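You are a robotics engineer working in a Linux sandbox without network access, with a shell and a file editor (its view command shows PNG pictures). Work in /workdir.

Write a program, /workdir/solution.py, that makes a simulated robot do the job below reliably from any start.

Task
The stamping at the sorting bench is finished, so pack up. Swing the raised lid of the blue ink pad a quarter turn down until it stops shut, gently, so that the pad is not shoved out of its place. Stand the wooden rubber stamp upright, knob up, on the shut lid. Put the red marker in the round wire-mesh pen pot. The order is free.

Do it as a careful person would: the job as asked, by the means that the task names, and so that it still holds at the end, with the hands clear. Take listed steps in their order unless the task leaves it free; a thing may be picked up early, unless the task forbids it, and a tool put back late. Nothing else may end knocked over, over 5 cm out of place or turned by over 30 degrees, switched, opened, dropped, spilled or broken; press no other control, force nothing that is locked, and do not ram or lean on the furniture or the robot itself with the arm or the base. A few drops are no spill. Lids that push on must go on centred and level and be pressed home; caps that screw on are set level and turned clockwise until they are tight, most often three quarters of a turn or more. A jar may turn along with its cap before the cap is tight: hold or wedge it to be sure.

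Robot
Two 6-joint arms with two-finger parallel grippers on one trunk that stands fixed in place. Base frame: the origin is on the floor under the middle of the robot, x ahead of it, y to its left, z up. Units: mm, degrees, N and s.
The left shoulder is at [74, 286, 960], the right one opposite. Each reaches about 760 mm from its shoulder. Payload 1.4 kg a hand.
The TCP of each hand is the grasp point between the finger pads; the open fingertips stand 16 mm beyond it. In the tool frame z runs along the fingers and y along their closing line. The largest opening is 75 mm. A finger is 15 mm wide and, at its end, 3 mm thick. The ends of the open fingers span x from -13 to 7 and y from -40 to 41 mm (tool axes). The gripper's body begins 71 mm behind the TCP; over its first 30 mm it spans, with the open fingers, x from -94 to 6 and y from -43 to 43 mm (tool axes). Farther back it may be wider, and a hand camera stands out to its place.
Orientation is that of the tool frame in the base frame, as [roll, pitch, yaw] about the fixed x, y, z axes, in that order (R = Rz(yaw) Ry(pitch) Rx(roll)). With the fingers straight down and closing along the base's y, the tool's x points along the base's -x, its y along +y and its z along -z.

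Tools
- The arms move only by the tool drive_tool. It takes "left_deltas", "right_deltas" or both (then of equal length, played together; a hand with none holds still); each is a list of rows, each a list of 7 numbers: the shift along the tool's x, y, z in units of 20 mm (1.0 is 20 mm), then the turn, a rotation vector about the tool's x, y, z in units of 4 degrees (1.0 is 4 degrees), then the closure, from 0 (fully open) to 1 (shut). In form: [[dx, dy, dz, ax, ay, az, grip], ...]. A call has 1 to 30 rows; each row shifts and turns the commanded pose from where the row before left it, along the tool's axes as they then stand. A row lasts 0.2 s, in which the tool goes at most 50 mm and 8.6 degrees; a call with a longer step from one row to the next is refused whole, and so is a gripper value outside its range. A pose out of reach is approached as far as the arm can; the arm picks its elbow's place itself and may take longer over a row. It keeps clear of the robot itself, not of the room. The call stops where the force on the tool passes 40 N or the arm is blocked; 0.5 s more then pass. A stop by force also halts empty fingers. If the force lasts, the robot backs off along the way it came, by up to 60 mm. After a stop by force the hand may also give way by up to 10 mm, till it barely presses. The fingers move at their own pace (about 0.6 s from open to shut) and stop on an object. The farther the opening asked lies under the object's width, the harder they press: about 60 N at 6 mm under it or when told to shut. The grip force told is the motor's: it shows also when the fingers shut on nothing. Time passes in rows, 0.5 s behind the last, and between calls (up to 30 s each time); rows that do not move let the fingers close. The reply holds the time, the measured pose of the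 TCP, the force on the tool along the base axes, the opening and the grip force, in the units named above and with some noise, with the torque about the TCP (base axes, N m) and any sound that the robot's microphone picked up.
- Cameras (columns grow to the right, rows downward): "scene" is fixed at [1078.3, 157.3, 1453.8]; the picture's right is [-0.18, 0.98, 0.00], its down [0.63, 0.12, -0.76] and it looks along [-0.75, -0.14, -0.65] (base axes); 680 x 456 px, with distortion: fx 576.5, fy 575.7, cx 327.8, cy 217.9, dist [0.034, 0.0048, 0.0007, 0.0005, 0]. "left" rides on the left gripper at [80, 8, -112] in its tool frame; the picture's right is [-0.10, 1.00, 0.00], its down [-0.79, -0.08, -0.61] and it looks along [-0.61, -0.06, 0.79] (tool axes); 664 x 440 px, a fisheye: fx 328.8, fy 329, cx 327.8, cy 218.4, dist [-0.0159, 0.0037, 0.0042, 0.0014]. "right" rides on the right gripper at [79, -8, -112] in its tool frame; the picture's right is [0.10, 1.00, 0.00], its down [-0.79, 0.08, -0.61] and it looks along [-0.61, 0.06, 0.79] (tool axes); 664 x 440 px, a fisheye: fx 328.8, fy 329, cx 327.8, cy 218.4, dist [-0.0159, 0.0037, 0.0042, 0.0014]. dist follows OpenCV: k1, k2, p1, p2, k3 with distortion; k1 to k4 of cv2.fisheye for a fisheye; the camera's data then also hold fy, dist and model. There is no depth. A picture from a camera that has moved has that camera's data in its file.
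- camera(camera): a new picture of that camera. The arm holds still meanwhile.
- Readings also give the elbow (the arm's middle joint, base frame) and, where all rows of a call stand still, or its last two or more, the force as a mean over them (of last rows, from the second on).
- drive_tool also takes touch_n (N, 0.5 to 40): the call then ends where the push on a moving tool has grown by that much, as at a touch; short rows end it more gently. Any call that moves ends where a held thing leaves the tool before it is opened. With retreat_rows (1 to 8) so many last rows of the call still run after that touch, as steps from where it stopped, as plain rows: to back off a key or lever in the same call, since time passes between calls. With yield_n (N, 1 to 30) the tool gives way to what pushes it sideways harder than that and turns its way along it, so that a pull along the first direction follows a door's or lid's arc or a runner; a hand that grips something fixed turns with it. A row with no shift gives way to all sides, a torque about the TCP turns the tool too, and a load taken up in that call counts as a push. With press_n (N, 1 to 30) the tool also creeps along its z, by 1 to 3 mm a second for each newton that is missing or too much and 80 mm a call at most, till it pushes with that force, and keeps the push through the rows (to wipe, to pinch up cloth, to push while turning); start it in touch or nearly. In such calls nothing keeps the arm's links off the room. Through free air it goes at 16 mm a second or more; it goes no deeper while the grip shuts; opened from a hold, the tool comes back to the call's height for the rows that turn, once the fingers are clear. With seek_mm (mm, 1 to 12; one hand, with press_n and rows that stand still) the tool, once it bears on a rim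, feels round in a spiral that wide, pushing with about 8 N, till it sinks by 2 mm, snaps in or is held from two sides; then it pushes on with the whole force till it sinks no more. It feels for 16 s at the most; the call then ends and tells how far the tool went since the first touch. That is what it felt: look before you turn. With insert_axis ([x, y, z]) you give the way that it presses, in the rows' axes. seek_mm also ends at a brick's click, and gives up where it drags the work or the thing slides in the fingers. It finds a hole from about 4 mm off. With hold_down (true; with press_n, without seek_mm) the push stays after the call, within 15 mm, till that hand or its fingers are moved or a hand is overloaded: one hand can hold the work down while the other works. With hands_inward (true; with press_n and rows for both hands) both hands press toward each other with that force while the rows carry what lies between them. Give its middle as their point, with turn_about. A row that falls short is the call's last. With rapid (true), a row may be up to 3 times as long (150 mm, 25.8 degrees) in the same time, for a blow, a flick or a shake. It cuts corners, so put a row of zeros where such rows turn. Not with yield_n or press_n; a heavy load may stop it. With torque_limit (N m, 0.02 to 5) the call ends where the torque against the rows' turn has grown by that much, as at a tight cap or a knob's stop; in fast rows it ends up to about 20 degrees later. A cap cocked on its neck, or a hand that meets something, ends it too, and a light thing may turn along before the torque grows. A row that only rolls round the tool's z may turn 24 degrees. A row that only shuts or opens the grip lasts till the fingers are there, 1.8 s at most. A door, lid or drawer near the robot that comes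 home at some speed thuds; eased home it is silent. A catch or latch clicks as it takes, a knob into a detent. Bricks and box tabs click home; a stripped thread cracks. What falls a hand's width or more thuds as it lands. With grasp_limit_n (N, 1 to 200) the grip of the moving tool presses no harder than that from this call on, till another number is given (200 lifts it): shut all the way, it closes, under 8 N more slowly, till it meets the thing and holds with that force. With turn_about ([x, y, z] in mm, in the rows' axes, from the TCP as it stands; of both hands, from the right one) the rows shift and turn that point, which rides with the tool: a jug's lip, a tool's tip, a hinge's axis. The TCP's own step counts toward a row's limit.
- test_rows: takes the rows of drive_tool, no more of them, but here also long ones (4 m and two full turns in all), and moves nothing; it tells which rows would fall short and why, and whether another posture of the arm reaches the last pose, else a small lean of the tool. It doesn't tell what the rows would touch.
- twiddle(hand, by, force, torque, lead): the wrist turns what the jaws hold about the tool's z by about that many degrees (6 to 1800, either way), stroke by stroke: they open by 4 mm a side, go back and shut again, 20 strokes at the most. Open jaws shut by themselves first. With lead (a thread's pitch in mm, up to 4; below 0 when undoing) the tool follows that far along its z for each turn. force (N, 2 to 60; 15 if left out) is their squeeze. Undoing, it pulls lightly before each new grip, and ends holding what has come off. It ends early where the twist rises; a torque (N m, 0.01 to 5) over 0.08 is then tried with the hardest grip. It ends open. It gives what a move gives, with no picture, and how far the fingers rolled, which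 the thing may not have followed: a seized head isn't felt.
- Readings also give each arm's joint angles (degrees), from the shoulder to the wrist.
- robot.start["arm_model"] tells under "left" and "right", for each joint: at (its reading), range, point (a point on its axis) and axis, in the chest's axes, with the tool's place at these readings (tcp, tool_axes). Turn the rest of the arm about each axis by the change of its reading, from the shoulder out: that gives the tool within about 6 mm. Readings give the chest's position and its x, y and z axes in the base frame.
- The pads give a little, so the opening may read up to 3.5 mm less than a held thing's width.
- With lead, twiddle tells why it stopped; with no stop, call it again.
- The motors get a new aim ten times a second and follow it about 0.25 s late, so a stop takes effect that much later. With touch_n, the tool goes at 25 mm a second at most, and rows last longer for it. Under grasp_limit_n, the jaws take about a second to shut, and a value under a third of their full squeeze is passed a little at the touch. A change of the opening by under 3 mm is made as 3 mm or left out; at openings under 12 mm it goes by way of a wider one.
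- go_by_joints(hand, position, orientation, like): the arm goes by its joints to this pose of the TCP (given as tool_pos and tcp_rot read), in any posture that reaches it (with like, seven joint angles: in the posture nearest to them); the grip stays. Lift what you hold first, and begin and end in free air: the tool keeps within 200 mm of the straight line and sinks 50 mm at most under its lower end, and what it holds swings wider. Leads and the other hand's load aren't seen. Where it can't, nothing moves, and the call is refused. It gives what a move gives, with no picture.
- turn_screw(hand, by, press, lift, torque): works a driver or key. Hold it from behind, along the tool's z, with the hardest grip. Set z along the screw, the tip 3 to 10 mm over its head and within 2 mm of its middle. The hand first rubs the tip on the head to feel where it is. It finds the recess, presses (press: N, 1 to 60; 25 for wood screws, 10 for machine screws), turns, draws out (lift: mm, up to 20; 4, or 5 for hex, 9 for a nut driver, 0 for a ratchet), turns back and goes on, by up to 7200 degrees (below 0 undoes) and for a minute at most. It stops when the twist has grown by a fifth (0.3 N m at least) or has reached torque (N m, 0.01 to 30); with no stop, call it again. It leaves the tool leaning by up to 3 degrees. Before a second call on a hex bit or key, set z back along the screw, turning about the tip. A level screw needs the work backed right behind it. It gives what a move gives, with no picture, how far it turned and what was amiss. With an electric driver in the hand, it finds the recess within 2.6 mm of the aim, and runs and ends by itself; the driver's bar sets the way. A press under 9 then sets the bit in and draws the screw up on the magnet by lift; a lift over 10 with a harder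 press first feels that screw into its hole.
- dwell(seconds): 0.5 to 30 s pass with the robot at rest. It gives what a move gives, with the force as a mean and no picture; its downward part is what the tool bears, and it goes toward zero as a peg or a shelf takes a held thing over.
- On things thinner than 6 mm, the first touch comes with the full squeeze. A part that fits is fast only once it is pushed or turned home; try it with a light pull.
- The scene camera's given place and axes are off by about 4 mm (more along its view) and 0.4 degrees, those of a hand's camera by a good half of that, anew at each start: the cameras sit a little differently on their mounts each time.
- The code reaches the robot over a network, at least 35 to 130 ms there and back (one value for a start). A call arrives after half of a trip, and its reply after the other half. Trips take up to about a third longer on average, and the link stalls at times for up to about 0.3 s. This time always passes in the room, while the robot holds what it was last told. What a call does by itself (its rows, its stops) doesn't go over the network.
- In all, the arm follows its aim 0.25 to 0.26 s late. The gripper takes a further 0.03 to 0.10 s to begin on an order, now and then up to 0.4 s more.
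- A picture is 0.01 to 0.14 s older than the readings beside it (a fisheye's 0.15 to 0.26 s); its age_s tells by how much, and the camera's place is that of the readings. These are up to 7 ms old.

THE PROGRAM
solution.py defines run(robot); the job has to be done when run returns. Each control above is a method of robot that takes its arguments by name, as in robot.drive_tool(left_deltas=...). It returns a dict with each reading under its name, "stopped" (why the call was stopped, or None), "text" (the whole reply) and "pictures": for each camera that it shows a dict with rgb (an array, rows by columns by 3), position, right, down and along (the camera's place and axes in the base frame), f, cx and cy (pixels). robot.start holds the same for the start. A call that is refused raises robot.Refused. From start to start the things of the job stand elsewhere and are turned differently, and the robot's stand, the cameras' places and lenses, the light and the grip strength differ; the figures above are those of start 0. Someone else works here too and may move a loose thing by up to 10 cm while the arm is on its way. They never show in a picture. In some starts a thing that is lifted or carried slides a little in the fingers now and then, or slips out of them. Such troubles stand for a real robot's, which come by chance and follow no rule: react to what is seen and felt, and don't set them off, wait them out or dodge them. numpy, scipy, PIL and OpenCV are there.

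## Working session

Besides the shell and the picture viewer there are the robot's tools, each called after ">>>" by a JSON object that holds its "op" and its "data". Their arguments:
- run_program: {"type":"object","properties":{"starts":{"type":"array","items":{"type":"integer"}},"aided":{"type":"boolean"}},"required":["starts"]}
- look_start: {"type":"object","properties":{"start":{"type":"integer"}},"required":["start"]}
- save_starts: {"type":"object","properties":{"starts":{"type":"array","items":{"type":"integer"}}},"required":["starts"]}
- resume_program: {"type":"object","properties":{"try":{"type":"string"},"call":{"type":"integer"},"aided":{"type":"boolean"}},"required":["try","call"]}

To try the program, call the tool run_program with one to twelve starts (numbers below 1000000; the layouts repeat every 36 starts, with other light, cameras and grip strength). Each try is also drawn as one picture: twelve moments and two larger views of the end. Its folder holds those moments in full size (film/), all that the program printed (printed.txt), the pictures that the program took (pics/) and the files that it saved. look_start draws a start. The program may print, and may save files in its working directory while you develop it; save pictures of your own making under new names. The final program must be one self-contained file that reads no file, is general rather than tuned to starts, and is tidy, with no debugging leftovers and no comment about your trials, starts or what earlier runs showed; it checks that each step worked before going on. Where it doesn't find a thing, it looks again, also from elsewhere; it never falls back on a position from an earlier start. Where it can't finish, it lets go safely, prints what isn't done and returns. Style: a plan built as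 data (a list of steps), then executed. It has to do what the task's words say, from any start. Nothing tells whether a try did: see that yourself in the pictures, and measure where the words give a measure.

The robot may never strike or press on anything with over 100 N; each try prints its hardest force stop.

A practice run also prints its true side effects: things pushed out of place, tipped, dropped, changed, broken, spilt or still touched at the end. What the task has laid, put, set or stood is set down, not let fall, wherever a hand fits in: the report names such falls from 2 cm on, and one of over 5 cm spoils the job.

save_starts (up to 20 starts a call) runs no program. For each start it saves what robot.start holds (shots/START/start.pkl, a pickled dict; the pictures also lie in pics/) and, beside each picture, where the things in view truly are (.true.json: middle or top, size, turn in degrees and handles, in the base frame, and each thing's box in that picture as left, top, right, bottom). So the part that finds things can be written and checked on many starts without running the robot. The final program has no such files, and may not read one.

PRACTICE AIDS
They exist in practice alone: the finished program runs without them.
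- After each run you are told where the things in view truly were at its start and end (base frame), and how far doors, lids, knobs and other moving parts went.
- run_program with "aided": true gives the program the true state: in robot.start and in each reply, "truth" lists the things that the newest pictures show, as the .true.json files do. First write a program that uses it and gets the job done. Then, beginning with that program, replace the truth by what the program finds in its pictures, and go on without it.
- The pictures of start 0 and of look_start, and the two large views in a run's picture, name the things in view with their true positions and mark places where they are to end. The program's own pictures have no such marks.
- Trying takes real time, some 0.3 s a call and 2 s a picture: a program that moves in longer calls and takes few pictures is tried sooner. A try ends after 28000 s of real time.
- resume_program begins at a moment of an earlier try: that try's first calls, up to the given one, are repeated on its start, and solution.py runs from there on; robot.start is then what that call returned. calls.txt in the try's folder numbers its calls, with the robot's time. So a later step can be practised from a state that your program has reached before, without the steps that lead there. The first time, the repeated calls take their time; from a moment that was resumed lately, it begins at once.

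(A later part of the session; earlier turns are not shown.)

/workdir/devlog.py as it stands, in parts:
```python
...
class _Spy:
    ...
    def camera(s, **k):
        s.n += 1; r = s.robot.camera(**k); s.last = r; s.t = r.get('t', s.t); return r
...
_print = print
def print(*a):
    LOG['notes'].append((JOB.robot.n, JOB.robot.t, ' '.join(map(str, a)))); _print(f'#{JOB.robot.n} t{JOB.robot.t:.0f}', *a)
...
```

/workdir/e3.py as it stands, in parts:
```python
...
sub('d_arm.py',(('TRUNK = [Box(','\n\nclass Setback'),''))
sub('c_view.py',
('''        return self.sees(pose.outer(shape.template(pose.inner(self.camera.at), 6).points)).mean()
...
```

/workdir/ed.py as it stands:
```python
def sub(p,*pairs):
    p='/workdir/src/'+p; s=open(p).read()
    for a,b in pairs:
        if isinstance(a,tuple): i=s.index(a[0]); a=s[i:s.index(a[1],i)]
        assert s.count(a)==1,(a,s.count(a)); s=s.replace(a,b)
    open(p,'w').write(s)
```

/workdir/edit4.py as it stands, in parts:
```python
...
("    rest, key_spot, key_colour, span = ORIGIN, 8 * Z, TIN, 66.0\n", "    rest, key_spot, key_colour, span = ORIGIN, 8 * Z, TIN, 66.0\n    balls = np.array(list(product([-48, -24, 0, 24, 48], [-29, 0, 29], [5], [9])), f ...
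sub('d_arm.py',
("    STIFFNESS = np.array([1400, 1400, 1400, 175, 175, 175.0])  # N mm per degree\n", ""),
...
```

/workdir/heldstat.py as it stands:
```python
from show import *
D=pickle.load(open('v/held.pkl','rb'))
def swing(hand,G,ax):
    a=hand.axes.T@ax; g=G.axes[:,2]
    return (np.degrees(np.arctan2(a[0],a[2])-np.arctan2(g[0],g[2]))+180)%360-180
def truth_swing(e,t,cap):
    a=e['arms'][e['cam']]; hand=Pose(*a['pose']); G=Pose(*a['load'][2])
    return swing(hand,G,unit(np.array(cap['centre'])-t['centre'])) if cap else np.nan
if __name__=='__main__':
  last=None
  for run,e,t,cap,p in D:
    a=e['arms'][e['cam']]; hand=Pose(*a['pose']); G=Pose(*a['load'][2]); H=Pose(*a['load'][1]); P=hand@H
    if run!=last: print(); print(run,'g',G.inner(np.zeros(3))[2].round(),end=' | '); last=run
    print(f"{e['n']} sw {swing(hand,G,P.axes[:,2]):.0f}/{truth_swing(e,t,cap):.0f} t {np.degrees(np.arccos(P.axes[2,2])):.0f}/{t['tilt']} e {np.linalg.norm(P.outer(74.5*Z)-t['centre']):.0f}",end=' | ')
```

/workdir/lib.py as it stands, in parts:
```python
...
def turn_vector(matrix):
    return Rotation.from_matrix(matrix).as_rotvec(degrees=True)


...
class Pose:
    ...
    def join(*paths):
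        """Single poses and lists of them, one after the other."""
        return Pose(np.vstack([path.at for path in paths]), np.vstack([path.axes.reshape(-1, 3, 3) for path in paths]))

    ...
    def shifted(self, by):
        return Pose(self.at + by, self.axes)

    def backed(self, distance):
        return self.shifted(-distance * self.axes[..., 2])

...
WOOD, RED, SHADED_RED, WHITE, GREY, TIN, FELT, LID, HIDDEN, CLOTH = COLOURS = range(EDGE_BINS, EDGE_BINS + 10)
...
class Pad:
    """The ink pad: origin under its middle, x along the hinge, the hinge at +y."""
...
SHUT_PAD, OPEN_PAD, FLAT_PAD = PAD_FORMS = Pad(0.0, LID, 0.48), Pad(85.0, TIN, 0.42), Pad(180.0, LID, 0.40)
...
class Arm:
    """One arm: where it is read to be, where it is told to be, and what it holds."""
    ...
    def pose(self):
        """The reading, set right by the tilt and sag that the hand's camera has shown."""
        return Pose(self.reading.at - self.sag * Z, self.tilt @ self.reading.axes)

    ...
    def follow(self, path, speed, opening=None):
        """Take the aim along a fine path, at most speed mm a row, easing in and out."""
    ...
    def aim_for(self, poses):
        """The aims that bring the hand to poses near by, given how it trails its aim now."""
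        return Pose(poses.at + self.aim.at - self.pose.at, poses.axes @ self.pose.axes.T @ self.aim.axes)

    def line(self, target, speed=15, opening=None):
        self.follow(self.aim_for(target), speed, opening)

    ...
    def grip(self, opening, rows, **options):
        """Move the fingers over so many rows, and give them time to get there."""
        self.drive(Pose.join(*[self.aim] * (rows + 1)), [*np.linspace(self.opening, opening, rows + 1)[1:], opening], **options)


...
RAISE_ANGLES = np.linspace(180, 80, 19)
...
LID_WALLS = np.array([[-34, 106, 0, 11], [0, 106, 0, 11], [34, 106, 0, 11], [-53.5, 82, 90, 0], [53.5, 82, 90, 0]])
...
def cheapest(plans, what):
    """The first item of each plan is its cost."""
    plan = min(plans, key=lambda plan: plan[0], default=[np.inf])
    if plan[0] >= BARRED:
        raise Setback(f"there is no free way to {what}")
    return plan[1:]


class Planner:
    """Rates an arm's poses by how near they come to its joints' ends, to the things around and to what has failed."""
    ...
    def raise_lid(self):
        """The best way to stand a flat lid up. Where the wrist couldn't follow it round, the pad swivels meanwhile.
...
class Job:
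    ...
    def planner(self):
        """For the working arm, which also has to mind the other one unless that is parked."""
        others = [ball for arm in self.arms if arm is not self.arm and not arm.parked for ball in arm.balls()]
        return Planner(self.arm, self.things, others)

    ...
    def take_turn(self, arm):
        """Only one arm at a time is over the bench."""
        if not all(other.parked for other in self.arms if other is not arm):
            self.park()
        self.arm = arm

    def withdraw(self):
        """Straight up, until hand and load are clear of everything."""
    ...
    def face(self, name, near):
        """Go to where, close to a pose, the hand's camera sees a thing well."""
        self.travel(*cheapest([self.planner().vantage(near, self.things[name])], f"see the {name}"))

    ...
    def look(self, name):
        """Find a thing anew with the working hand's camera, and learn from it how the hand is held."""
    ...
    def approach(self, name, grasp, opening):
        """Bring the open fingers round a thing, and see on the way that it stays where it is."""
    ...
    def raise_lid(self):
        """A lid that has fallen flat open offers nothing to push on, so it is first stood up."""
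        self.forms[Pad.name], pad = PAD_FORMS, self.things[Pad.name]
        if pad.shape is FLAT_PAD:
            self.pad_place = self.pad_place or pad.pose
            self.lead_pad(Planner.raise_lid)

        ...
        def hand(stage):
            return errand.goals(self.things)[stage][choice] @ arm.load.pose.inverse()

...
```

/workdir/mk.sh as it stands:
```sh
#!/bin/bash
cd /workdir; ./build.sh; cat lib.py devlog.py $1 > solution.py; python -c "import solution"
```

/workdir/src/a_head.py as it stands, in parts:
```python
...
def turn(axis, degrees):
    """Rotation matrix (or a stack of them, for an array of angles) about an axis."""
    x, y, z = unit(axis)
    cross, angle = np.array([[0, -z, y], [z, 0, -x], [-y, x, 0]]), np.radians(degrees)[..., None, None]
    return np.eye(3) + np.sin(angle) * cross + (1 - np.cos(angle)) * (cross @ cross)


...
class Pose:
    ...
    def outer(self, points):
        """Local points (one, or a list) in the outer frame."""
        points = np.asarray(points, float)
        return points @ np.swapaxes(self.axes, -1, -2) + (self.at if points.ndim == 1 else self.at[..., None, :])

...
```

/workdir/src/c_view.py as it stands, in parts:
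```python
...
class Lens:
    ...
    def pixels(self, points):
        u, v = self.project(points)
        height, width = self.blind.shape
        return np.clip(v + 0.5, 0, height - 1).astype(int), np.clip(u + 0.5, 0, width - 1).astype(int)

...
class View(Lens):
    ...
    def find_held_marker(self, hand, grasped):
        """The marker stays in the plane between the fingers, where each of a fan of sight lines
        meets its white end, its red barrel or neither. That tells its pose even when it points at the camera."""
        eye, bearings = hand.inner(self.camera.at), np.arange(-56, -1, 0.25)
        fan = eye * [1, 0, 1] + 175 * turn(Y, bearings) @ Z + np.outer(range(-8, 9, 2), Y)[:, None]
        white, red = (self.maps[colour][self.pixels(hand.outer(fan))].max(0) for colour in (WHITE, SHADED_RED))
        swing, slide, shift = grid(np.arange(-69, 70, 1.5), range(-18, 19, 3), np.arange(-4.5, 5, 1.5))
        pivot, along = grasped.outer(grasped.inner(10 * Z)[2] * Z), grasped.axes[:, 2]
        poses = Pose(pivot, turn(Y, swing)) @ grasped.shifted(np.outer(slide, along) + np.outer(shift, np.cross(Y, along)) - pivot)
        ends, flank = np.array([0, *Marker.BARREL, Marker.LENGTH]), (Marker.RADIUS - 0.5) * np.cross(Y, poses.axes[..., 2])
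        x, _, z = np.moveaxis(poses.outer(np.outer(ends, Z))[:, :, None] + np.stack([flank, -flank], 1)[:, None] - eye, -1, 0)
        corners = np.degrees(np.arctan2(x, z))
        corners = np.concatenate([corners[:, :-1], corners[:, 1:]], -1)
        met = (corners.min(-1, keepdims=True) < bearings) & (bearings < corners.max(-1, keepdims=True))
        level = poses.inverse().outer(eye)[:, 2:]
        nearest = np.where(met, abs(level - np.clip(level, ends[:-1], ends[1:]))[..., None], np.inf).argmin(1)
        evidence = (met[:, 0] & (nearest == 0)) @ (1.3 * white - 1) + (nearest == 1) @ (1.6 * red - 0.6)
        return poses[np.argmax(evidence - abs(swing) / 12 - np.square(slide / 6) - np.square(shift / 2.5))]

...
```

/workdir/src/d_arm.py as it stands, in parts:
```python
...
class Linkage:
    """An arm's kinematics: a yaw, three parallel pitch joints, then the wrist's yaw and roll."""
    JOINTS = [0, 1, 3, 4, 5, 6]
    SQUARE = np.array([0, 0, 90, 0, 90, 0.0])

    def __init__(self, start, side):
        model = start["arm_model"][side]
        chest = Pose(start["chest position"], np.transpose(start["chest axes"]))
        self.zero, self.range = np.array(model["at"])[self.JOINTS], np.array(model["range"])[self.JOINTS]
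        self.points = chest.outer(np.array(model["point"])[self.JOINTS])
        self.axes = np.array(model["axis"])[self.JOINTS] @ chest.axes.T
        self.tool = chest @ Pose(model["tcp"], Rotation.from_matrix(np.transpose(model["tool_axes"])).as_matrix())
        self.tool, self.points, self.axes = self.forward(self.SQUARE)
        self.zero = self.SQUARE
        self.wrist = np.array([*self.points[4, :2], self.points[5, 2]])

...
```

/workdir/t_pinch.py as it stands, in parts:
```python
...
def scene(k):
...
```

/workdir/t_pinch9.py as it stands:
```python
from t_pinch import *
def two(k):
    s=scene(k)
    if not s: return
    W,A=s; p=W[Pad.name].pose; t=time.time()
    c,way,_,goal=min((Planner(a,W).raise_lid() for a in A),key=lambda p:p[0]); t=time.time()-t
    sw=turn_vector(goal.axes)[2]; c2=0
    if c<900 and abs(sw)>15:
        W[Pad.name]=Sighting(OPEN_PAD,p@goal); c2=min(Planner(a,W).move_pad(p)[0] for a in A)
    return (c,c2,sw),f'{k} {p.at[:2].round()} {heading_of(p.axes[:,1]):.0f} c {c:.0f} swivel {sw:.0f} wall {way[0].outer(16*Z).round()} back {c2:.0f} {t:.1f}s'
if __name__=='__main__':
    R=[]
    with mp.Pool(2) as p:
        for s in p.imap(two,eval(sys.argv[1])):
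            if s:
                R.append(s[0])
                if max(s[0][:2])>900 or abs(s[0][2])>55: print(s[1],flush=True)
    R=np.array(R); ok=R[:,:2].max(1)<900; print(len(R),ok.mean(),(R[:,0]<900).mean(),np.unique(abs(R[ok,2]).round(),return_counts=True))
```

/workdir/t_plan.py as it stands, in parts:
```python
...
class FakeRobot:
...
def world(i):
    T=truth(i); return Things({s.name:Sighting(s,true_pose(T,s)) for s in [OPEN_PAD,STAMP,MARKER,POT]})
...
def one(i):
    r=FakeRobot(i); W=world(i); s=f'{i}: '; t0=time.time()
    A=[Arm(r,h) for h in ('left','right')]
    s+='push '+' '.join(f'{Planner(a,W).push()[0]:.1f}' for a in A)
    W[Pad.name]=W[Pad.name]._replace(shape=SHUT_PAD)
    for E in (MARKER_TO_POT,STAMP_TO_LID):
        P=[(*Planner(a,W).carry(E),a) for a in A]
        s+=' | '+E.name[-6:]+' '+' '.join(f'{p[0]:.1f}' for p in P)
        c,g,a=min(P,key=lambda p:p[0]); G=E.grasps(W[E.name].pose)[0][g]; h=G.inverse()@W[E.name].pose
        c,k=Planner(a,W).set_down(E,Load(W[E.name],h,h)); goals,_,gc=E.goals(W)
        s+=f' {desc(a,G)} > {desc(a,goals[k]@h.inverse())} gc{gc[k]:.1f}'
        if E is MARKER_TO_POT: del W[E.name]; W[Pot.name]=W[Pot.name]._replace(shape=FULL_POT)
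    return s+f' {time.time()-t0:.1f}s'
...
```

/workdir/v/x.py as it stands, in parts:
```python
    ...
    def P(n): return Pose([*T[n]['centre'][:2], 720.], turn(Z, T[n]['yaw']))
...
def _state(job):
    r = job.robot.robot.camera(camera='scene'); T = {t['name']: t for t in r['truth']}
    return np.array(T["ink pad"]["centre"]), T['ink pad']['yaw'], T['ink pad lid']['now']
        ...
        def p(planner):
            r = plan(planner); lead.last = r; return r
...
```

```bash
cd /workdir; cat heldeval.py heldset.py
```

```text
from heldstat import *
import time
E=[]; t0=time.time()
for run,e,t,cap,p in D:
    a=e['arms'][e['cam']]; hand=Pose(*a['pose']); G=Pose(*a['load'][2])
    v=View.__new__(View); Lens.__init__(v,pic(e),Pose(*e['camera'])); v.maps={k:m for k,m in zip(COLOURS,colour_maps(np.float32(v.picture['rgb'])))}
    H=v.find_held_marker(hand,G); s=swing(hand,G,(hand@H).axes[:,2])
    E.append((run,e['n'],s,truth_swing(e,t,cap),e['where'][-1],((hand@H).outer(74.5*Z)-t['centre'])[2],((hand@G).outer(74.5*Z)-t['centre'])[2],H.inner(np.zeros(3))[2]-G.inner(np.zeros(3))[2]))
U=[x for x in E if int(x[0].split(':')[0])<47 and x[0]!='44:53']
un=np.array([x[2] for x in U]); print('unswung mean %.1f sd %.1f max %.0f'%(un.mean(),un.std(),abs(un).max()))
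C=np.array([x[5:] for x in U if x[4]=='confirm']); print('z err new/old/slide mean',C.mean(0),'sd',C.std(0),'max',abs(C).max(0))
print([(x[0],x[1],round(x[2]),x[3] if np.isnan(x[3]) else round(x[3]),round(x[5])) for x in E if x not in U])
print('%.2fs'%((time.time()-t0)/len(D)))
"""collect hand views with a held thing -> v/held.pkl"""
from show import *
import re
out=[]
for f in sorted(glob.glob('runs/0*/log.pkl')):
    try: L=pickle.load(open(f,'rb'))
    except Exception: continue
    if not isinstance(L,dict): continue
    r,s=re.match(r'runs/(\d+)_start(\d+)',f).groups()
    for i,e in enumerate(L['views']):
        if e['cam']=='scene' or 'camera' not in e or 'arms' not in e: continue
        a=e['arms'][e['cam']]; T=tr(e)
        if a['load'] and a['load'][0]=='MARKER' and len(a['load'])>2:
            p=L['views'][i-1]
            if 'marker cap' not in T and 'red marker' in tr(p) and p['cam']=='scene' and p['n']==e['n']-1: T=tr(p)
            if 'red marker' in T: out.append((f'{int(r)}:{s}',e,T['red marker'],T.get('marker cap'),p if p['cam']=='scene' and p['n']==e['n']-1 else None))
pickle.dump(out,open('v/held.pkl','wb')); print(len(out))
```

```bash
cd /workdir; export OMP_NUM_THREADS=1 OPENBLAS_NUM_THREADS=1; python heldset.py; sed -i "s/^U=.*/U=[x for x in E if (int(x[0].split(':')[0])<47 or int(x[0].split(':')[0])>49) and x[0]!='44:53']/" heldeval.py; cat >> heldeval.py <<'E'
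print('big',[(x[0],x[1],round(x[2])) for x in U if abs(x[2])>7])
E
python heldeval.py; python - <<'E'
from ed import sub
sub('c_view.py',
("""        meets its white end, its red barrel or neither. That tells its pose even when it points at the camera.\"\"\"""",
"""        meets its white end, its red barrel or neither. That tells its pose even when it points at the camera.
        Red that also shows to both sides of that plane belongs to the background.\"\"\""""),
("""        fan = eye * [1, 0, 1] + 175 * turn(Y, bearings) @ Z + np.outer(range(-8, 9, 2), Y)[:, None]
        white, red = (self.maps[colour][self.pixels(hand.outer(fan))].max(0) for colour in (WHITE, SHADED_RED))
""","""        fan = eye * [1, 0, 1] + 175 * turn(Y, bearings) @ Z + np.outer(range(-36, 37, 2), Y)[:, None]
        whites, reds = (self.maps[colour][self.pixels(hand.outer(fan))] for colour in (WHITE, SHADED_RED))
        beside = cv2.blur(np.array([reds[:9].max(0), reds[-9:].max(0)]), (15, 1)).max(0)
        white, red = whites[14:-14].max(0), np.minimum(reds[14:-14].max(0), 1 - 0.8 * beside)
"""))
E
sed -i 's/also shows to both sides of that plane/also shows beside that plane/' src/c_view.py; ./build.sh; python heldeval.py
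```

```text
267
unswung mean 0.2 sd 5.5 max 69
z err new/old/slide mean [ 0.96301549  2.91539395 -1.94680122] sd [5.16323969 5.98102961 3.17513624] max [14.05956332 18.80362951  8.72476048]
[('44:53', 63, 26, 25, 13), ('44:53', 66, 26, 31, 12), ('44:53', 94, 26, nan, 10), ('47:0', 49, 0, 5, -9), ('47:0', 52, 3, 9, -11), ('47:0', 55, 8, 13, -10), ('47:0', 64, 8, 5, 7), ('47:0', 67, 8, 8, 1), ('47:0', 93, 6, 9, 0), ('47:3', 38, 6, 2, 15), ('47:3', 41, 14, 10, 15), ('47:3', 44, 16, 13, 18), ('47:3', 47, 24, 17, 16), ('47:3', 50, 27, 22, 14), ('47:3', 53, 38, 32, 14), ('47:3', 56, 44, 37, 13), ('47:3', 65, 42, 41, -9), ('47:3', 68, 40, 40, -6), ('47:3', 98, 42, 41, -6), ('47:3', 101, 40, 39, -5), ('47:3', 133, 42, 40, -6), ('47:3', 136, 40, 40, -6), ('47:3', 225, 2, -2, 9), ('47:3', 228, 2, 2, 6), ('47:3', 249, 2, 2, 8), ('48:13', 46, 4, 2, 4), ('48:13', 49, 12, 10, 4), ('48:13', 52, 18, 13, 1), ('48:13', 55, 24, 18, 8), ('48:13', 58, 25, 23, 7), ('48:13', 61, 36, 32, 8), ('48:13', 64, 46, 41, 4), ('48:13', 67, 54, 49, 2), ('48:20', 47, 8, 11, 8), ('48:20', 50, 14, 19, 10), ('48:20', 53, 21, 24, 0), ('48:20', 56, 26, 27, 2), ('48:20', 59, 30, 32, 2), ('48:20', 62, 30, 38, -5), ('48:20', 65, 40, 43, -4), ('48:20', 68, 51, 53, -6), ('48:7', 48, 4, 4, 11), ('48:7', 51, 15, 12, 10), ('48:7', 54, 20, 16, 13), ('48:7', 57, 22, 20, 13), ('48:7', 60, 34, 31, 12), ('48:7', 63, 40, 37, 9), ('48:7', 66, 48, 44, 13), ('48:7', 69, 57, 55, 13), ('49:13', 52, 16, 13, 4), ('49:13', 55, 15, 18, -5), ('49:13', 82, 16, 17, -3), ('49:17', 53, 20, 18, -2), ('49:17', 56, 20, 21, 2), ('49:17', 81, 20, 21, 2), ('49:20', 54, 12, 11, -2), ('49:20', 57, 12, 15, 3), ('49:20', 81, 12, 14, 2), ('49:22', 45, 14, 8, 17), ('49:22', 48, 14, 14, 3), ('49:22', 72, 12, 15, 6), ('49:3', 48, 44, 45, -6), ('49:3',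 51, 44, 42, -8), ('49:3', 83, 44, 42, -16), ('49:4', 50, 10, 8, 1), ('49:4', 53, 10, 12, -5), ('49:4', 81, 10, 12, -5), ('49:7', 54, 20, 23, 0), ('49:7', 57, 21, 21, 0), ('49:7', 83, 20, 22, 1), ('49:9', 54, 54, 58, -14), ('49:9', 57, 56, 56, -7), ('49:9', 85, 56, 55, -7)]
0.07s
big [('54:42', 73, 69), ('54:9', 116, 14), ('54:9', 119, 15), ('54:9', 146, 15)]
unswung mean -0.1 sd 2.3 max 15
z err new/old/slide mean [ 0.94054462  2.91539395 -1.97469255] sd [5.13675771 5.98102961 3.10745452] max [14.05956332 18.80362951  8.72476048]
[('44:53', 63, 26, 25, 13), ('44:53', 66, 26, 31, 12), ('44:53', 94, 26, nan, 10), ('47:0', 49, 0, 5, -9), ('47:0', 52, 3, 9, -11), ('47:0', 55, 8, 13, -10), ('47:0', 64, 8, 5, 7), ('47:0', 67, 8, 8, 1), ('47:0', 93, 6, 9, 0), ('47:3', 38, 6, 2, 15), ('47:3', 41, 14, 10, 15), ('47:3', 44, 16, 13, 18), ('47:3', 47, 24, 17, 16), ('47:3', 50, 27, 22, 14), ('47:3', 53, 38, 32, 14), ('47:3', 56, 44, 37, 13), ('47:3', 65, 42, 41, -9), ('47:3', 68, 39, 40, -7), ('47:3', 98, 42, 41, -6), ('47:3', 101, 40, 39, -5), ('47:3', 133, 42, 40, -6), ('47:3', 136, 40, 40, -6), ('47:3', 225, 2, -2, 9), ('47:3', 228, 2, 2, 6), ('47:3', 249, 2, 2, 8), ('48:13', 46, 4, 2, 4), ('48:13', 49, 12, 10, 4), ('48:13', 52, 18, 13, 1), ('48:13', 55, 24, 18, 8), ('48:13', 58, 25, 23, 7), ('48:13', 61, 36, 32, 8), ('48:13', 64, 46, 41, 4), ('48:13', 67, 54, 49, 2), ('48:20', 47, 8, 11, 8), ('48:20', 50, 14, 19, 10), ('48:20', 53, 21, 24, 0), ('48:20', 56, 26, 27, 2), ('48:20', 59, 30, 32, 2), ('48:20', 62, 30, 38, -5), ('48:20', 65, 40, 43, -4), ('48:20', 68, 51, 53, -6), ('48:7', 48, 4, 4, 11), ('48:7', 51, 15, 12, 10), ('48:7', 54, 20, 16, 13), ('48:7', 57, 22, 20, 13), ('48:7', 60, 34, 31, 12), ('48:7', 63, 40, 37, 9), ('48:7', 66, 48, 44, 13), ('48:7', 69, 57, 55, 13), ('49:13',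 52, 16, 13, 4), ('49:13', 55, 15, 18, -5), ('49:13', 82, 16, 17, -3), ('49:17', 53, 20, 18, -2), ('49:17', 56, 20, 21, 2), ('49:17', 81, 20, 21, 2), ('49:20', 54, 12, 11, -2), ('49:20', 57, 12, 15, 3), ('49:20', 81, 12, 14, 2), ('49:22', 45, 14, 8, 17), ('49:22', 48, 14, 14, 3), ('49:22', 72, 12, 15, 6), ('49:3', 48, 44, 45, -6), ('49:3', 51, 44, 42, -8), ('49:3', 83, 44, 42, -16), ('49:4', 50, 10, 8, 1), ('49:4', 53, 10, 12, -5), ('49:4', 81, 10, 12, -5), ('49:7', 54, 20, 23, 0), ('49:7', 57, 21, 21, 0), ('49:7', 83, 20, 22, 1), ('49:9', 54, 54, 58, -14), ('49:9', 57, 56, 56, -7), ('49:9', 85, 56, 55, -7)]
0.08s
big [('54:9', 116, 14), ('54:9', 119, 15), ('54:9', 146, 15)]
```

```bash
cd /workdir; export OMP_NUM_THREADS=1 OPENBLAS_NUM_THREADS=1; sed -i 's/c,g,a=min(P,key=lambda p:p\[0\])/c,g,_,a=min(P,key=lambda p:p[0])/' t_plan.py; head -30 t_pinch.py; (time python t_pinch9.py "range(0,160)" | tail -1) 2>&1 | head -3; python - <<'E'
from ed import sub
sub('d_arm.py',("""    SQUARE = np.array([0, 0, 90, 0, 90, 0.0])
""","""    SQUARE = np.array([0, 0, 90, 0, 90, 0.0])
    # Near the ends of the wrist's yaw, its roll falls into line with its pitch and the arm would flip.
    MARGINS = np.outer([0, 0, 0, 0, 8, 0], [1, -1])
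"""),
("""        self.zero, self.range = np.array(model["at"])[self.JOINTS], np.array(model["range"])[self.JOINTS]
""","""        self.zero, self.range = np.array(model["at"])[self.JOINTS], np.array(model["range"])[self.JOINTS] + self.MARGINS
"""))
E
./build.sh;  python t_pinch9.py "range(0,160)" | tail -1
```

```text
from t_plan import *
def scene(k):
    i=k%36; rng=np.random.default_rng(k)
    r=FakeRobot(i); W=world(i); pad=W[Pad.name].pose
    for _ in range(50):
        a=np.radians(rng.uniform(-50,50)); d=rng.uniform(55,95)
        p=pad@Pose([d*np.sin(a),-d*np.cos(a),0],turn(Z,rng.uniform(-15,15)))
        pts=p.outer(np.array(list(product([-55,0,55],[-36,0,36,72,108],[5.]))))
        if p.at[0]<600 and all(min(s.distance(W[n].pose.inner(pts)).min() for s in W[n].shape.solids)>12 for n in W if n!=Pad.name): break
    else: return None
    W[Pad.name]=Sighting(FLAT_PAD,p); return W,[Arm(r,h) for h in ('left','right')]
def one(k):
    s=scene(k)
    if not s: return
    W,A=s; p=W[Pad.name].pose; t=time.time()
    plans=[(*Planner(a,W).handover(b),a) for a,b in (A,A[::-1])]
    b=min(plans,key=lambda p:p[0]); d=''
    if b[0]<BARRED: d=f'{b[-1].side} wall {b[1].outer(16*Z).round().astype(int).tolist()} z {b[1].axes[:,2].round(1).tolist()} angle {b[2]} start {b[4]:.0f} pz {(b[3][:,2]@p.axes).round(1).tolist()}'
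    return b[0],f'{k} {p.at[:2].round()} {heading_of(p.axes[:,1]):.0f} {[round(float(x[0]),1) for x in plans]} {d} {time.time()-t:.1f}s'
if __name__=='__main__':
    R=[]
    with mp.Pool(2) as p:
        for s in p.imap(one,eval(sys.argv[1])):
            if s:
                R.append(s[0])
                if len(sys.argv)<3 or s[0]>float(sys.argv[2]): print(s[1],flush=True)
    R=np.array(R); print(len(R),(R<BARRED).mean(0),(R<20).mean(0))
139 0.9424460431654677 0.9496402877697842 (array([ 0., 10., 20., 30., 40., 50., 60., 70., 80.]), array([50, 16, 18, 10, 13,  7,  2, 13,  2]))

real	0m41.031s
139 0.9064748201438849 0.9136690647482014 (array([ 0., 10., 20., 30., 40., 50., 60., 70., 80.]), array([39, 19, 19, 10, 12,  7,  4, 13,  3]))
```

```bash
cd /workdir; export OMP_NUM_THREADS=1 OPENBLAS_NUM_THREADS=1; cat exp17.py; cat exp18.py; cat runs/053_start11/printed.txt runs/053_start29/printed.txt runs/053_start20/printed.txt; python show.py 53:29 moves 30 47 | cut -c1-170
```

```text
def _raise(self):
    global PIVOTS, SWIVELS, ASKEW
    PIVOTS, SWIVELS, ASKEW = (V,), (0,), (0,)
    self.forms[Pad.name] = PAD_FORMS
    plans = [(*Planner(arm, self.things).raising(), arm) for arm in self.arms]
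    if min(p[0] for p in plans) > 900:
        SWIVELS, ASKEW = (0, 12, -12), (0, 15, -15)
        plans = [(*Planner(arm, self.things).raising(), arm) for arm in self.arms]
    way, swivel, slip, askew, arm = cheapest(plans, "reach the flat lid")
    self.take_turn(arm)
    def path(): return self.things[Pad.name].pose @ way
    self.face(Pad.name, path()[0].shifted(100 * Z))
    self.look(Pad.name)
    self.travel(path()[0].shifted(50 * Z), PINCH_OPENING)
    self.confirm(Pad.name)
    arm.settle(path()[0].shifted(22 * Z), 3)
    self.confirm(Pad.name)
    h = arm.lower(path()[0], 12)
    a0 = _state(self); out = []; P = self.things[Pad.name].pose
    def note(tag):
        s = _state(self); d = (s[0] - a0[0]) @ P.axes
        out.append(f'{tag}: lid{s[2]:.0f} pad{d.round().astype(int).tolist()} yaw{(s[1] - a0[1] + 180) % 360 - 180:.0f} w{arm.width} lag{((arm.reading.at - arm.aim.at) @ P.axes).round().astype(int).tolist()}'.replace(', ', ','))
    try:
        for k in range(3):
            arm.grip(0.0, 1, grasp_limit_n=1)
            if arm.width < 5: break
        note(f'pinch{k}')
        aims = arm.aim_for(path().shifted(arm.pose.at - path()[0].at))
        aims = aims.shifted(np.outer(np.interp(RAISE_ANGLES, [102, 122, 165, 180], [-5, 7, 7, 0]), Z))
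        for i, j in ((1, 11), (11, 14), (14, 16), (16, 18)):
            arm.follow(aims[i:j], 8); note(f'{RAISE_ANGLES[j - 1]:.0f}')
    finally:
        arm.grip(16, 1); note('open'); arm.line(arm.pose.backed(40), 8); arm.grip(16, 0, grasp_limit_n=200); note('back')
        _print(arm.side, 'wall', way[0].outer(16 * Z).round().astype(int).tolist(), 'z', way[0].axes[:, 2].round(1).tolist(), 'swivel', swivel, 'pivot', slip, 'askew', askew, f'h {h:.1f}', '\n  ' + '\n  '.join(out))
    self.retire(arm)
Job.raise_lid = _raise
VARIANTS = [24, 36]
def _exp(robot):
    job = Job(robot)
    job.attempt([(_knock,)]); a = _state(job)
    if a[2] < 170: job.attempt([(_knock,)]); a = _state(job)
    if a[2] < 170: _print('not flat', a[2]); return
    _truth_things(job); job.forms[Pad.name] = PAD_FORMS
    def say(tag):
        b = _state(job); _print(tag, '#', job.robot.n, job.arm.side, 'lid', b[2], 'pad', ((b[0] - a[0]) @ turn(Z, a[1]))[:2].round(), (b[1] - a[1] + 180) % 360 - 180)
    _lead = Job.lead_pad
    def lead(self, plan):
        def p(planner):
            r = plan(planner); lead.last = r; return r
        try: _lead(self, p)
        finally: r = lead.last; say(f'c{r[0]:.0f} at {r[1][0].outer(16 * Z).round()} swivel {turn_vector(r[3].axes)[2]:.0f}')
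    Job.lead_pad = lead
    for _ in range(3):
        job.attempt(PLAN[0].actions)
        if job.attempt(PLAN[0].checks): break
    say('end')
_run = _exp
c7 at [-54.  82.   6.] swivel -10 # 37 right lid 180.0 pad [-3. -6.] -6.0
c0 at [ 0. 30. 64.] swivel 12 # 40 right lid 180.0 pad [-3. -6.] -6.0
#40 t85 setback: the ink pad is not as it was thought to be
#43 t96 setback: the lid is not seen to be shut
c12 at [-54.  82.   5.] swivel 0 # 71 right lid 180.0 pad [-11.  -9.] -3.0
c0 at [ 0. 30. 66.] swivel 8 # 74 right lid 180.0 pad [-11.  -9.] -3.0
#74 t169 setback: the ink pad is not as it was thought to be
#77 t180 setback: the lid is not seen to be shut
c10 at [-54.  82.   6.] swivel 0 # 81 right lid 180.0 pad [-11.  -9.] -3.0
#81 t194 setback: the ink pad is not as it was thought to be
#85 t209 setback: the lid is not seen to be shut
end # 85 right lid 180.0 pad [-11.  -9.] -3.0
c2026 at [ 34. 106.   5.] swivel 40 # 13 left lid 180.0 pad [0. 0.] 0.0
#13 t32 setback: there is no free way to take hold of the lid
#16 t43 setback: the lid is not seen to be shut
c30 at [-54.  82.   5.] swivel 70 # 45 right lid 180.0 pad [47. -1.] 66.0
c0 at [ 0. 30. 64.] swivel -74 # 48 right lid 180.0 pad [47. -1.] 66.0
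#48 t112 setback: the ink pad is not as it was thought to be
#51 t122 setback: the lid is not seen to be shut
c10 at [ 34. 106.   5.] swivel 0 # 82 right lid 71.2 pad [43.  6.] 49.0
c0 at [ 0. 30. 66.] swivel -67 # 85 right lid 71.2 pad [43.  6.] 49.0
#85 t193 setback: the ink pad is not where it was
#85 t193 setback: the ink pad was not found
#93 t245 setback: the lid is not seen to be shut
end # 93 right lid 71.2 pad [43.  6.] 49.0
c14 at [54. 82.  6.] swivel -20 # 37 right lid 82.2 pad [2. 7.] -22.0
c0 at [ 0. 30. 64.] swivel 22 # 56 right lid 77.1 pad [-4.  9.] 0.0
end # 83 right lid -0.0 pad [-4.  9.] 0.0
30 82.9 r 1 lead_pad/approach/lower [404.2, -323.1, 747.1] lag [-2.7, 1.0, -0.3] 0.6 F [-2, 0, 2] w 28.0  
31 83.7 r 1 lead_pad/approach/lower [406.6, -323.4, 743.1] lag [-2.1, 1.4, -0.6] 0.5 F [-2, 1, 3] w 28.0  
32 84.5 r 1 lead_pad/approach/lower [410.3, -324.3, 742.6] lag [0.4, 1.1, 1.9] 0.3 F [-2, 0, 3] w 28.0  
33 85.2 r 1 lead_pad/approach/lower [411.2, -324.8, 741.2] lag [1.9, 0.7, 3.5] 0.5 F [-2, 1, 4] w 28.0  
34 86.0 r 1 lead_pad/approach/lower [413.2, -323.9, 740.1] lag [5.0, 1.4, 5.5] 1.1 F [0, -1, 6] w 28.2  
35 86.8 r 1 lead_pad/approach/lower [414.7, -324.9, 738.5] lag [8.1, 0.7, 6.9] 1.6 F [0, 1, 5] w 28.0  
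36 87.6 r 1 lead_pad/approach/lower [418.1, -325.8, 738.1] lag [11.5, -0.2, 9.5] 2.7 F [-1, 1, 5] w 28.0  
37 88.3 r 1 lead_pad/approach/lower [419.9, -326.0, 738.0] lag [13.4, -0.4, 12.4] 3.3 F [-1, 0, 5] w 28.0  
38 89.1 r 1 lead_pad/approach/lower [424.0, -326.9, 737.7] lag [17.5, -1.3, 15.2] 4.4 F [-2, 1, 6] w 28.0  
39 90.1 r 2 lead_pad/approach/lower [416.1, -324.4, 738.4] lag [9.6, 1.2, 3.7] 2.1 F [2, 0, -1] w 28.0  
40 92.8 r 2 raise_lid/lead_pad/grip [416.1, -324.5, 738.3] lag [9.6, 1.1, 3.6] 2.1 F [1, 0, 1] w 2.4  
41 100.0 r 30 do/raise_lid/lead_pad [516.1, -251.0, 777.6] lag [2.0, -1.1, 4.0] 0.5 F [-8, -8, 3] w 2.7  
42 101.7 r 3 do/raise_lid/lead_pad [518.1, -240.8, 777.7] lag [3.9, -1.6, 6.0] 0.4 F [-2, -3, 3] w 2.9  
43 102.9 r 2 raise_lid/lead_pad/grip [518.1, -240.5, 777.2] lag [3.9, -1.3, 5.5] 0.4 F [-4, -5, 3] w 17.8  
44 103.6 r 1 raise_lid/lead_pad/grip [518.1, -240.5, 777.2] lag [3.9, -1.3, 5.5] 0.4 F [-4, -3, 3] w 17.8  
45 105.6 r 7 do/raise_lid/lead_pad [512.0, -208.1, 797.5] lag [2.3, -1.9, 3.8] 0.4 F [-6, -6, 3] w 17.8  
46 112.0 r 27 lead_pad/face/travel [468.0, -256.6, 892.8] lag [1.7, 1.9, -5.2] 1.0 F [8, 2, 0] w 74.6  
```

```bash
cd /workdir; export OMP_NUM_THREADS=1 OPENBLAS_NUM_THREADS=1; cat > t_side.py <<'E'
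from t_pinch import *
import lib
ALL=lib.LID_WALLS.copy()
def two(k):
    s=scene(k)
    if not s: return
    W,A=s; out=[]
    for walls in (ALL[:3],ALL[3:]):
        lib.LID_WALLS=walls
        out.append(min(Planner(a,W).raise_lid()[0] for a in A))
    return out
if __name__=='__main__':
    with mp.Pool(2) as p: R=np.array([r for r in p.imap(two,range(160)) if r])
    print(len(R),'far ok',(R[:,0]<900).mean(),'far<40',(R[:,0]<40).mean(),'either',(R.min(1)<900).mean(),'side chosen',((R[:,1]<R[:,0])&(R[:,1]<900)).mean(),'side by 15',((R[:,1]+15<R[:,0])&(R[:,1]<900)).mean())
E
python t_side.py; cat exp4.py exp12.py
```

```text
139 far ok 0.7841726618705036 far<40 0.7841726618705036 either 0.9136690647482014 side chosen 0.22302158273381295 side by 15 0.12949640287769784

# experiment harness: resumes with the true places as first beliefs
def _truth_things(job):
    r = job.robot.camera(camera='scene'); T = {t['name']: t for t in r['truth']}
    def P(n): return Pose([*T[n]['centre'][:2], 720.], turn(Z, T[n]['yaw']))
    a = T['ink pad lid']['now']
    job.things[Pad.name] = Sighting(FLAT_PAD if a > 130 else OPEN_PAD if a > 30 else SHUT_PAD, P(Pad.name)); job.forms[Pad.name] = [job.things[Pad.name].shape]
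    job.things[Stamp.name] = Sighting(STAMP, P(Stamp.name)); job.things[Pot.name] = Sighting(POT, P(Pot.name))
    R = turn(Z, T[Marker.name]['yaw'] + 90); job.things[Marker.name] = Sighting(MARKER, Pose(P(Marker.name).at + R @ X * 7.75, R) @ MARKER.rest)
def _tell(job, cam='scene'):
    job.view(None if cam == 'scene' else job.arm); T = {t['name']: t for t in job.robot.last['truth']}
    print('truth', [(T[n]['centre'], T[n].get('now', T[n].get('yaw'))) for n in ('ink pad', 'ink pad lid') if n in T])
def _exp(robot):
    job = Job(robot); _truth_things(job)
    job.raise_lid(); _tell(job)
_run = _exp
VARIANTS = [1, 2]
def _state(job):
    r = job.robot.robot.camera(camera='scene'); T = {t['name']: t for t in r['truth']}
    return np.array(T["ink pad"]["centre"]), T['ink pad']['yaw'], T['ink pad lid']['now']
def _knock(job):
    _truth_things(job); pad = job.things[Pad.name]
    if pad.shape is not OPEN_PAD: return
    mirror = Things({**job.things, Pad.name: pad._replace(pose=pad.pose @ Pose([0, 72, 0], turn(Z, 180)))})
    axes, arm = cheapest([(*Planner(arm, mirror).push(), arm) for arm in job.arms], "knock")
    job.take_turn(arm); path = push_path(mirror[Pad.name].pose, axes, np.linspace(132, 60, 10)); job.things[Pad.name] = pad._replace(shape=SHUT_PAD)
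    job.travel(path[0].shifted(60 * Z), 0.); arm.follow(arm.as_read(path), 8); arm.line(arm.pose.shifted(60 * Z)); job.park()
def _exp(robot):
    global V
    job = Job(robot)
    for V in VARIANTS:
        job.attempt([(_knock,)]); a = _state(job)
        if a[2] < 170: job.attempt([(_knock,)]); a = _state(job)
        if a[2] < 170: _print('not flat', a[2]); break
        _truth_things(job); n = job.robot.n; job.attempt([(Job.raise_lid,)]); job.park(); b = _state(job)
        _print(V, '#', n, 'lid', b[2], 'pad', ((b[0] - a[0]) @ turn(Z, a[1]))[:2].round(), (b[1] - a[1] + 180) % 360 - 180)
_run = _exp
```

```bash
cd /workdir; export OMP_NUM_THREADS=1 OPENBLAS_NUM_THREADS=1; cat > t_tmp.py <<'E'
from t_plan import *
import lib
lib.LID_WALLS=lib.LID_WALLS[3:]
def one(i):
    r=FakeRobot(i); W=world(i); W[Pad.name]=W[Pad.name]._replace(shape=FLAT_PAD)
    c,way,_,g=min((Planner(Arm(r,h),W).raise_lid() for h in ('left','right')),key=lambda p:p[0])
    return (i,round(c),round(turn_vector(g.axes)[2]),way[0].axes[:,2].round(1).tolist())
if __name__=='__main__':
    with mp.Pool(2) as p: print([r for r in p.map(one,range(36)) if r[1]<25])
E
python t_tmp.py
cat > exp19.py <<'E'
LID_WALLS = LID_WALLS[3:]
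def _lead(self, plan):
    way, _, _, arm = cheapest([(*plan(Planner(arm, self.things)), arm) for arm in self.arms], "take hold of the lid")
    self.take_turn(arm)
    def path(): return self.things[Pad.name].pose @ way
    self.face(Pad.name, path()[0].shifted(100 * Z))
    self.look(Pad.name)
    way, opening, goal = cheapest([plan(self.planner())], "take hold of the lid")
    self.approach(Pad.name, lambda: path()[0], opening)
    a0 = _state(self); out = []; P = self.things[Pad.name].pose
    def note(tag):
        s = _state(self); d = (s[0] - a0[0]) @ P.axes
        out.append(f'{tag}:lid{s[2]:.0f} {d.round().astype(int).tolist()} y{(s[1] - a0[1] + 180) % 360 - 180:.0f} w{arm.width}'.replace(', ', ','))
    try:
        arm.grip(0.0, 1, grasp_limit_n=V)
        aims = arm.aim_for(path().shifted(arm.pose.at - path()[0].at))
        for i, j in ((1, 9), (9, 15), (15, 19)):
            arm.follow(aims[i:j], 8); note(f'{RAISE_ANGLES[j - 1]:.0f}')
    finally:
        arm.grip(opening - 10, 1); arm.grip(opening - 10, 0, grasp_limit_n=200); note('open'); arm.line(arm.pose.backed(40), 8); note('back')
        _print('V', V, 'x', way[0].outer(16 * Z)[0].round(), 'z', way[0].axes[:, 2].round(1).tolist(), 'sw', round(turn_vector(goal.axes)[2]), ' | '.join(out))
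    self.withdraw()
Job.lead_pad = _lead
VARIANTS = [1, 200]
E
cat exp4.py exp12.py exp19.py > v/x.py; ./mk.sh v/x.py
```

```text
[(0, 16, -60, [-0.0, -0.7, -0.7]), (3, 22, 70, [-0.0, -0.7, -0.7]), (11, 6, -10, [-0.0, -0.7, -0.7]), (14, 15, 10, [-0.0, -0.6, -0.8]), (16, 21, 70, [-0.0, -0.7, -0.7]), (17, 22, -80, [-0.0, -0.7, -0.7]), (20, 12, -20, [-0.0, -0.6, -0.8]), (27, 10, -30, [-0.0, -0.7, -0.7]), (33, 11, 40, [-0.0, -0.7, -0.7]), (34, 18, 70, [-0.0, -0.7, -0.7])]
```

>>> {"op": "run_program", "data": {"starts": [11,14,20,27], "aided": true}}

```text
start 11: the program ran to its end; ended at 114 s after 66 calls; force stops 0; side effects: ink pad was pushed out of place; picture: runs/055_start11/film.png
truly, at the start (base frame, mm): ink pad lid middle [472.0, -87.0, 764.0], turned to 85.0 degrees (shut 0.0, open 180.0); rubber stamp middle [451.0, -308.0, 759.0], turned 70.0 degrees; ink pad middle [494.0, -119.0, 726.0], turned 34.0 degrees; red marker middle [565.0, 55.0, 727.0], turned -90.0 degrees; pen pot middle [415.0, 285.0, 769.0], turned -61.0 degrees
truly, at the end (base frame, mm): ink pad lid middle [478.0, -151.0, 765.0], turned to 81.6 degrees (shut 0.0, open 180.0); rubber stamp middle [450.0, -308.0, 759.0], turned 71.0 degrees; ink pad middle [475.0, -187.0, 726.0], turned -6.0 degrees; red marker middle [565.0, 55.0, 727.0], turned -90.0 degrees; pen pot middle [415.0, 285.0, 769.0], turned -61.0 degrees
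truly, parts that move: ink pad lid turns from 0 (shut) to 180 (open) degrees: 85 at the start, 81.5 to 180 on the way, 81.6 at the end
#19 t45 setback: the ink pad has been moved
1 # 9 lid 180.0 pad [-44. -52.] -11.0
V 200 x 54.0 z [-0.0, -0.6, -0.8] sw -30 136:lid137 [-11,2,-1] y-13 w1.6 | 102:lid105 [-10,-2,-1] y-22 w1.6 | 80:lid82 [-10,4,-1] y-29 w1.6 | open:lid82 [-10,4,-1] y-29 w17.6 | back:lid82 [-10,4,-1] y-29 w17.6
200 # 23 lid 81.6 pad [-11.   3.] -29.0

start 14: the program ran to its end; ended at 83 s after 46 calls; force stops 1, the hardest at 40 N; side effects: none; picture: runs/055_start14/film.png
truly, at the start (base frame, mm): ink pad lid middle [537.0, -284.0, 764.0], turned to 85.0 degrees (shut 0.0, open 180.0); rubber stamp middle [377.0, -172.0, 759.0], turned 3.0 degrees; ink pad middle [538.0, -245.0, 726.0], turned 179.0 degrees; red marker middle [515.0, 55.0, 727.0], turned -90.0 degrees; pen pot middle [356.0, 122.0, 769.0], turned -130.0 degrees
truly, at the end (base frame, mm): ink pad lid middle [552.0, -284.0, 764.0], turned to 86.2 degrees (shut 0.0, open 180.0); rubber stamp middle [377.0, -172.0, 759.0], turned 3.0 degrees; ink pad middle [549.0, -245.0, 726.0], turned -175.0 degrees; red marker middle [515.0, 55.0, 727.0], turned -90.0 degrees; pen pot middle [356.0, 122.0, 769.0], turned -130.0 degrees; oblong transfer offcut middle [750.0, -277.0, 725.0], its own corners [[735.0, -252.0, 724.0], [737.0, -304.0, 724.0], [765.0, -303.0, 724.0], [763.0, -251.0, 724.0]], 100% lying open; cut-out transfer middle [773.0, -261.0, 725.0], its own corners [[746.0, -236.0, 724.0], [747.0, -285.0, 726.0], [799.0, -267.0, 724.0], [799.0, -254.0, 724.0]], 100% lying open; pointed transfer offcut middle [786.0, -311.0, 724.0], its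 own corners [[771.0, -301.0, 724.0], [771.0, -301.0, 724.0], [797.0, -323.0, 724.0], [800.0, -302.0, 724.0]], 100% lying open; marker cap middle [581.0, 55.0, 727.0], turned -90.0 degrees; blank grey slip middle [743.0, -493.0, 731.0], its own corners [[731.0, -466.0, 730.0], [734.0, -521.0, 730.0], [755.0, -520.0, 730.0], [752.0, -465.0, 729.0]], 100% lying open; oblong clear tub middle [749.0, -9.0, 754.0], turned -92.0 degrees; large catalogue cover middle [777.0, -561.0, 728.0], turned to -0.0 degrees (shut 0.0, open 178.0); large catalogue middle [777.0, -561.0, 726.0], turned -89.0 degrees; uniform flyer middle [792.0, -556.0, 728.0], its own corners [[623.0, -459.0, 728.0], [631.0, -666.0, 728.0], [961.0, -654.0, 728.0], [953.0, -446.0, 728.0]], 100% lying open
truly, parts that move: ink pad lid turns from 0 (shut) to 180 (open) degrees: 85 at the start, 85 to 180 on the way, 86.2 at the end; large catalogue cover turns from 0 (shut) to 178 (open) degrees: -0 at the start, -0 to -0 on the way, -0 at the end
#37 t78 setback: the right arm stopped short: stopped in row 7 (right hand): the force on the tool passed its limit at 40 N (the readings are from after the stop); the commanded pose is now the measured one
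#39 t82 setback: there is no free way to move the right hand
#40 t83 setback: there is no free way to move the right hand
Traceback (most recent call last):
  File "solution.py", line 1673, in run
    try: _run(_Spy(robot))
         ~~~~^^^^^^^^^^^^^
  File "solution.py", line 1710, in _exp
    _truth_things(job); n = job.robot.n; job.attempt([(Job.raise_lid,)]); job.park(); b = _state(job)
                                                                          ~~~~~~~~^^
  File "solution.py", line 1202, in park
    raise Setback("the hands are not clear of the bench")
<run_path>.Setback: the hands are not clear of the bench

start 20: the program ran to its end; ended at 109 s after 61 calls; force stops 0; side effects: none; picture: runs/055_start20/film.png
truly, at the start (base frame, mm): ink pad lid middle [297.0, -400.0, 764.0], turned to 85.0 degrees (shut 0.0, open 180.0); rubber stamp middle [166.0, -522.0, 759.0], turned 46.0 degrees; ink pad middle [277.0, -433.0, 726.0], turned -32.0 degrees; red marker middle [403.0, -325.0, 727.0], turned -135.0 degrees; pen pot middle [453.0, -42.0, 769.0], turned -102.0 degrees; marker cap middle [450.0, -372.0, 727.0], turned -135.0 degrees; oblong clear tub middle [523.0, -536.0, 754.0], turned -137.0 degrees
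truly, at the end (base frame, mm): ink pad lid middle [341.0, -387.0, 723.0], turned to 180.0 degrees (shut 0.0, open 180.0); rubber stamp middle [166.0, -522.0, 759.0], turned 46.0 degrees; ink pad middle [281.0, -430.0, 726.0], turned -54.0 degrees; red marker middle [403.0, -325.0, 727.0], turned -135.0 degrees; pen pot middle [453.0, -42.0, 769.0], turned -102.0 degrees; oblong transfer offcut middle [335.0, -727.0, 725.0], its own corners [[342.0, -698.0, 724.0], [307.0, -736.0, 724.0], [327.0, -755.0, 724.0], [363.0, -717.0, 724.0]], 100% lying open; marker cap middle [450.0, -372.0, 727.0], turned -135.0 degrees; cut-out transfer middle [363.0, -731.0, 725.0], its own corners [[361.0, -695.0, 724.0], [327.0, -730.0, 726.0], [376.0, -753.0, 724.0], [385.0, -744.0, 724.0]], 100% lying open; oblong clear tub middle [523.0, -536.0, 754.0], turned -137.0 degrees; pointed transfer offcut middle [337.0, -776.0, 724.0], its own corners [[333.0, -758.0, 724.0], [333.0, -758.0, 724.0], [335.0, -792.0, 724.0], [352.0, -779.0, 724.0]], 100% lying open
truly, parts that move: ink pad lid turns from 0 (shut) to 180 (open) degrees: 85 at the start, 82.1 to 180 on the way, 180 at the end
V 1 x 54.0 z [-0.0, -0.6, -0.8] sw -20 136:lid140 [-4,8,0] y-11 w2.6 | 102:lid107 [1,8,1] y-18 w2.6 | 80:lid82 [2,6,-1] y-21 w2.6 | open:lid83 [2,6,-1] y-21 w17.4 | back:lid83 [2,6,-1] y-21 w17.4
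1 # 9 lid 82.9 pad [2. 4.] -22.0
#50 t98 setback: there is no free way to take hold of the lid
200 # 47 lid 180.0 pad [0. 0.] 0.0

start 27: the program ran to its end; ended at 50 s after 17 calls; force stops 0; side effects: none; picture: runs/055_start27/film.png
truly, at the start (base frame, mm): ink pad lid middle [511.0, -76.0, 764.0], turned to 85.0 degrees (shut 0.0, open 180.0); rubber stamp middle [348.0, -175.0, 759.0], turned -170.0 degrees; ink pad middle [540.0, -102.0, 726.0], turned 48.0 degrees; red marker middle [515.0, 5.0, 727.0], turned -90.0 degrees; pen pot middle [464.0, 115.0, 769.0], turned -61.0 degrees; marker cap middle [581.0, 5.0, 727.0], turned -90.0 degrees
truly, at the end (base frame, mm): ink pad lid middle [421.0, -29.0, 734.0], turned to 160.7 degrees (shut 0.0, open 180.0); rubber stamp middle [348.0, -175.0, 759.0], turned -170.0 degrees; ink pad middle [464.0, -88.0, 726.0], turned 36.0 degrees; red marker middle [515.0, 10.0, 727.0], turned -91.0 degrees; pen pot middle [464.0, 115.0, 769.0], turned -61.0 degrees
truly, parts that move: ink pad lid turns from 0 (shut) to 180 (open) degrees: 85 at the start, 83 to 160.7 on the way, 160.7 at the end
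not flat 160.7
```

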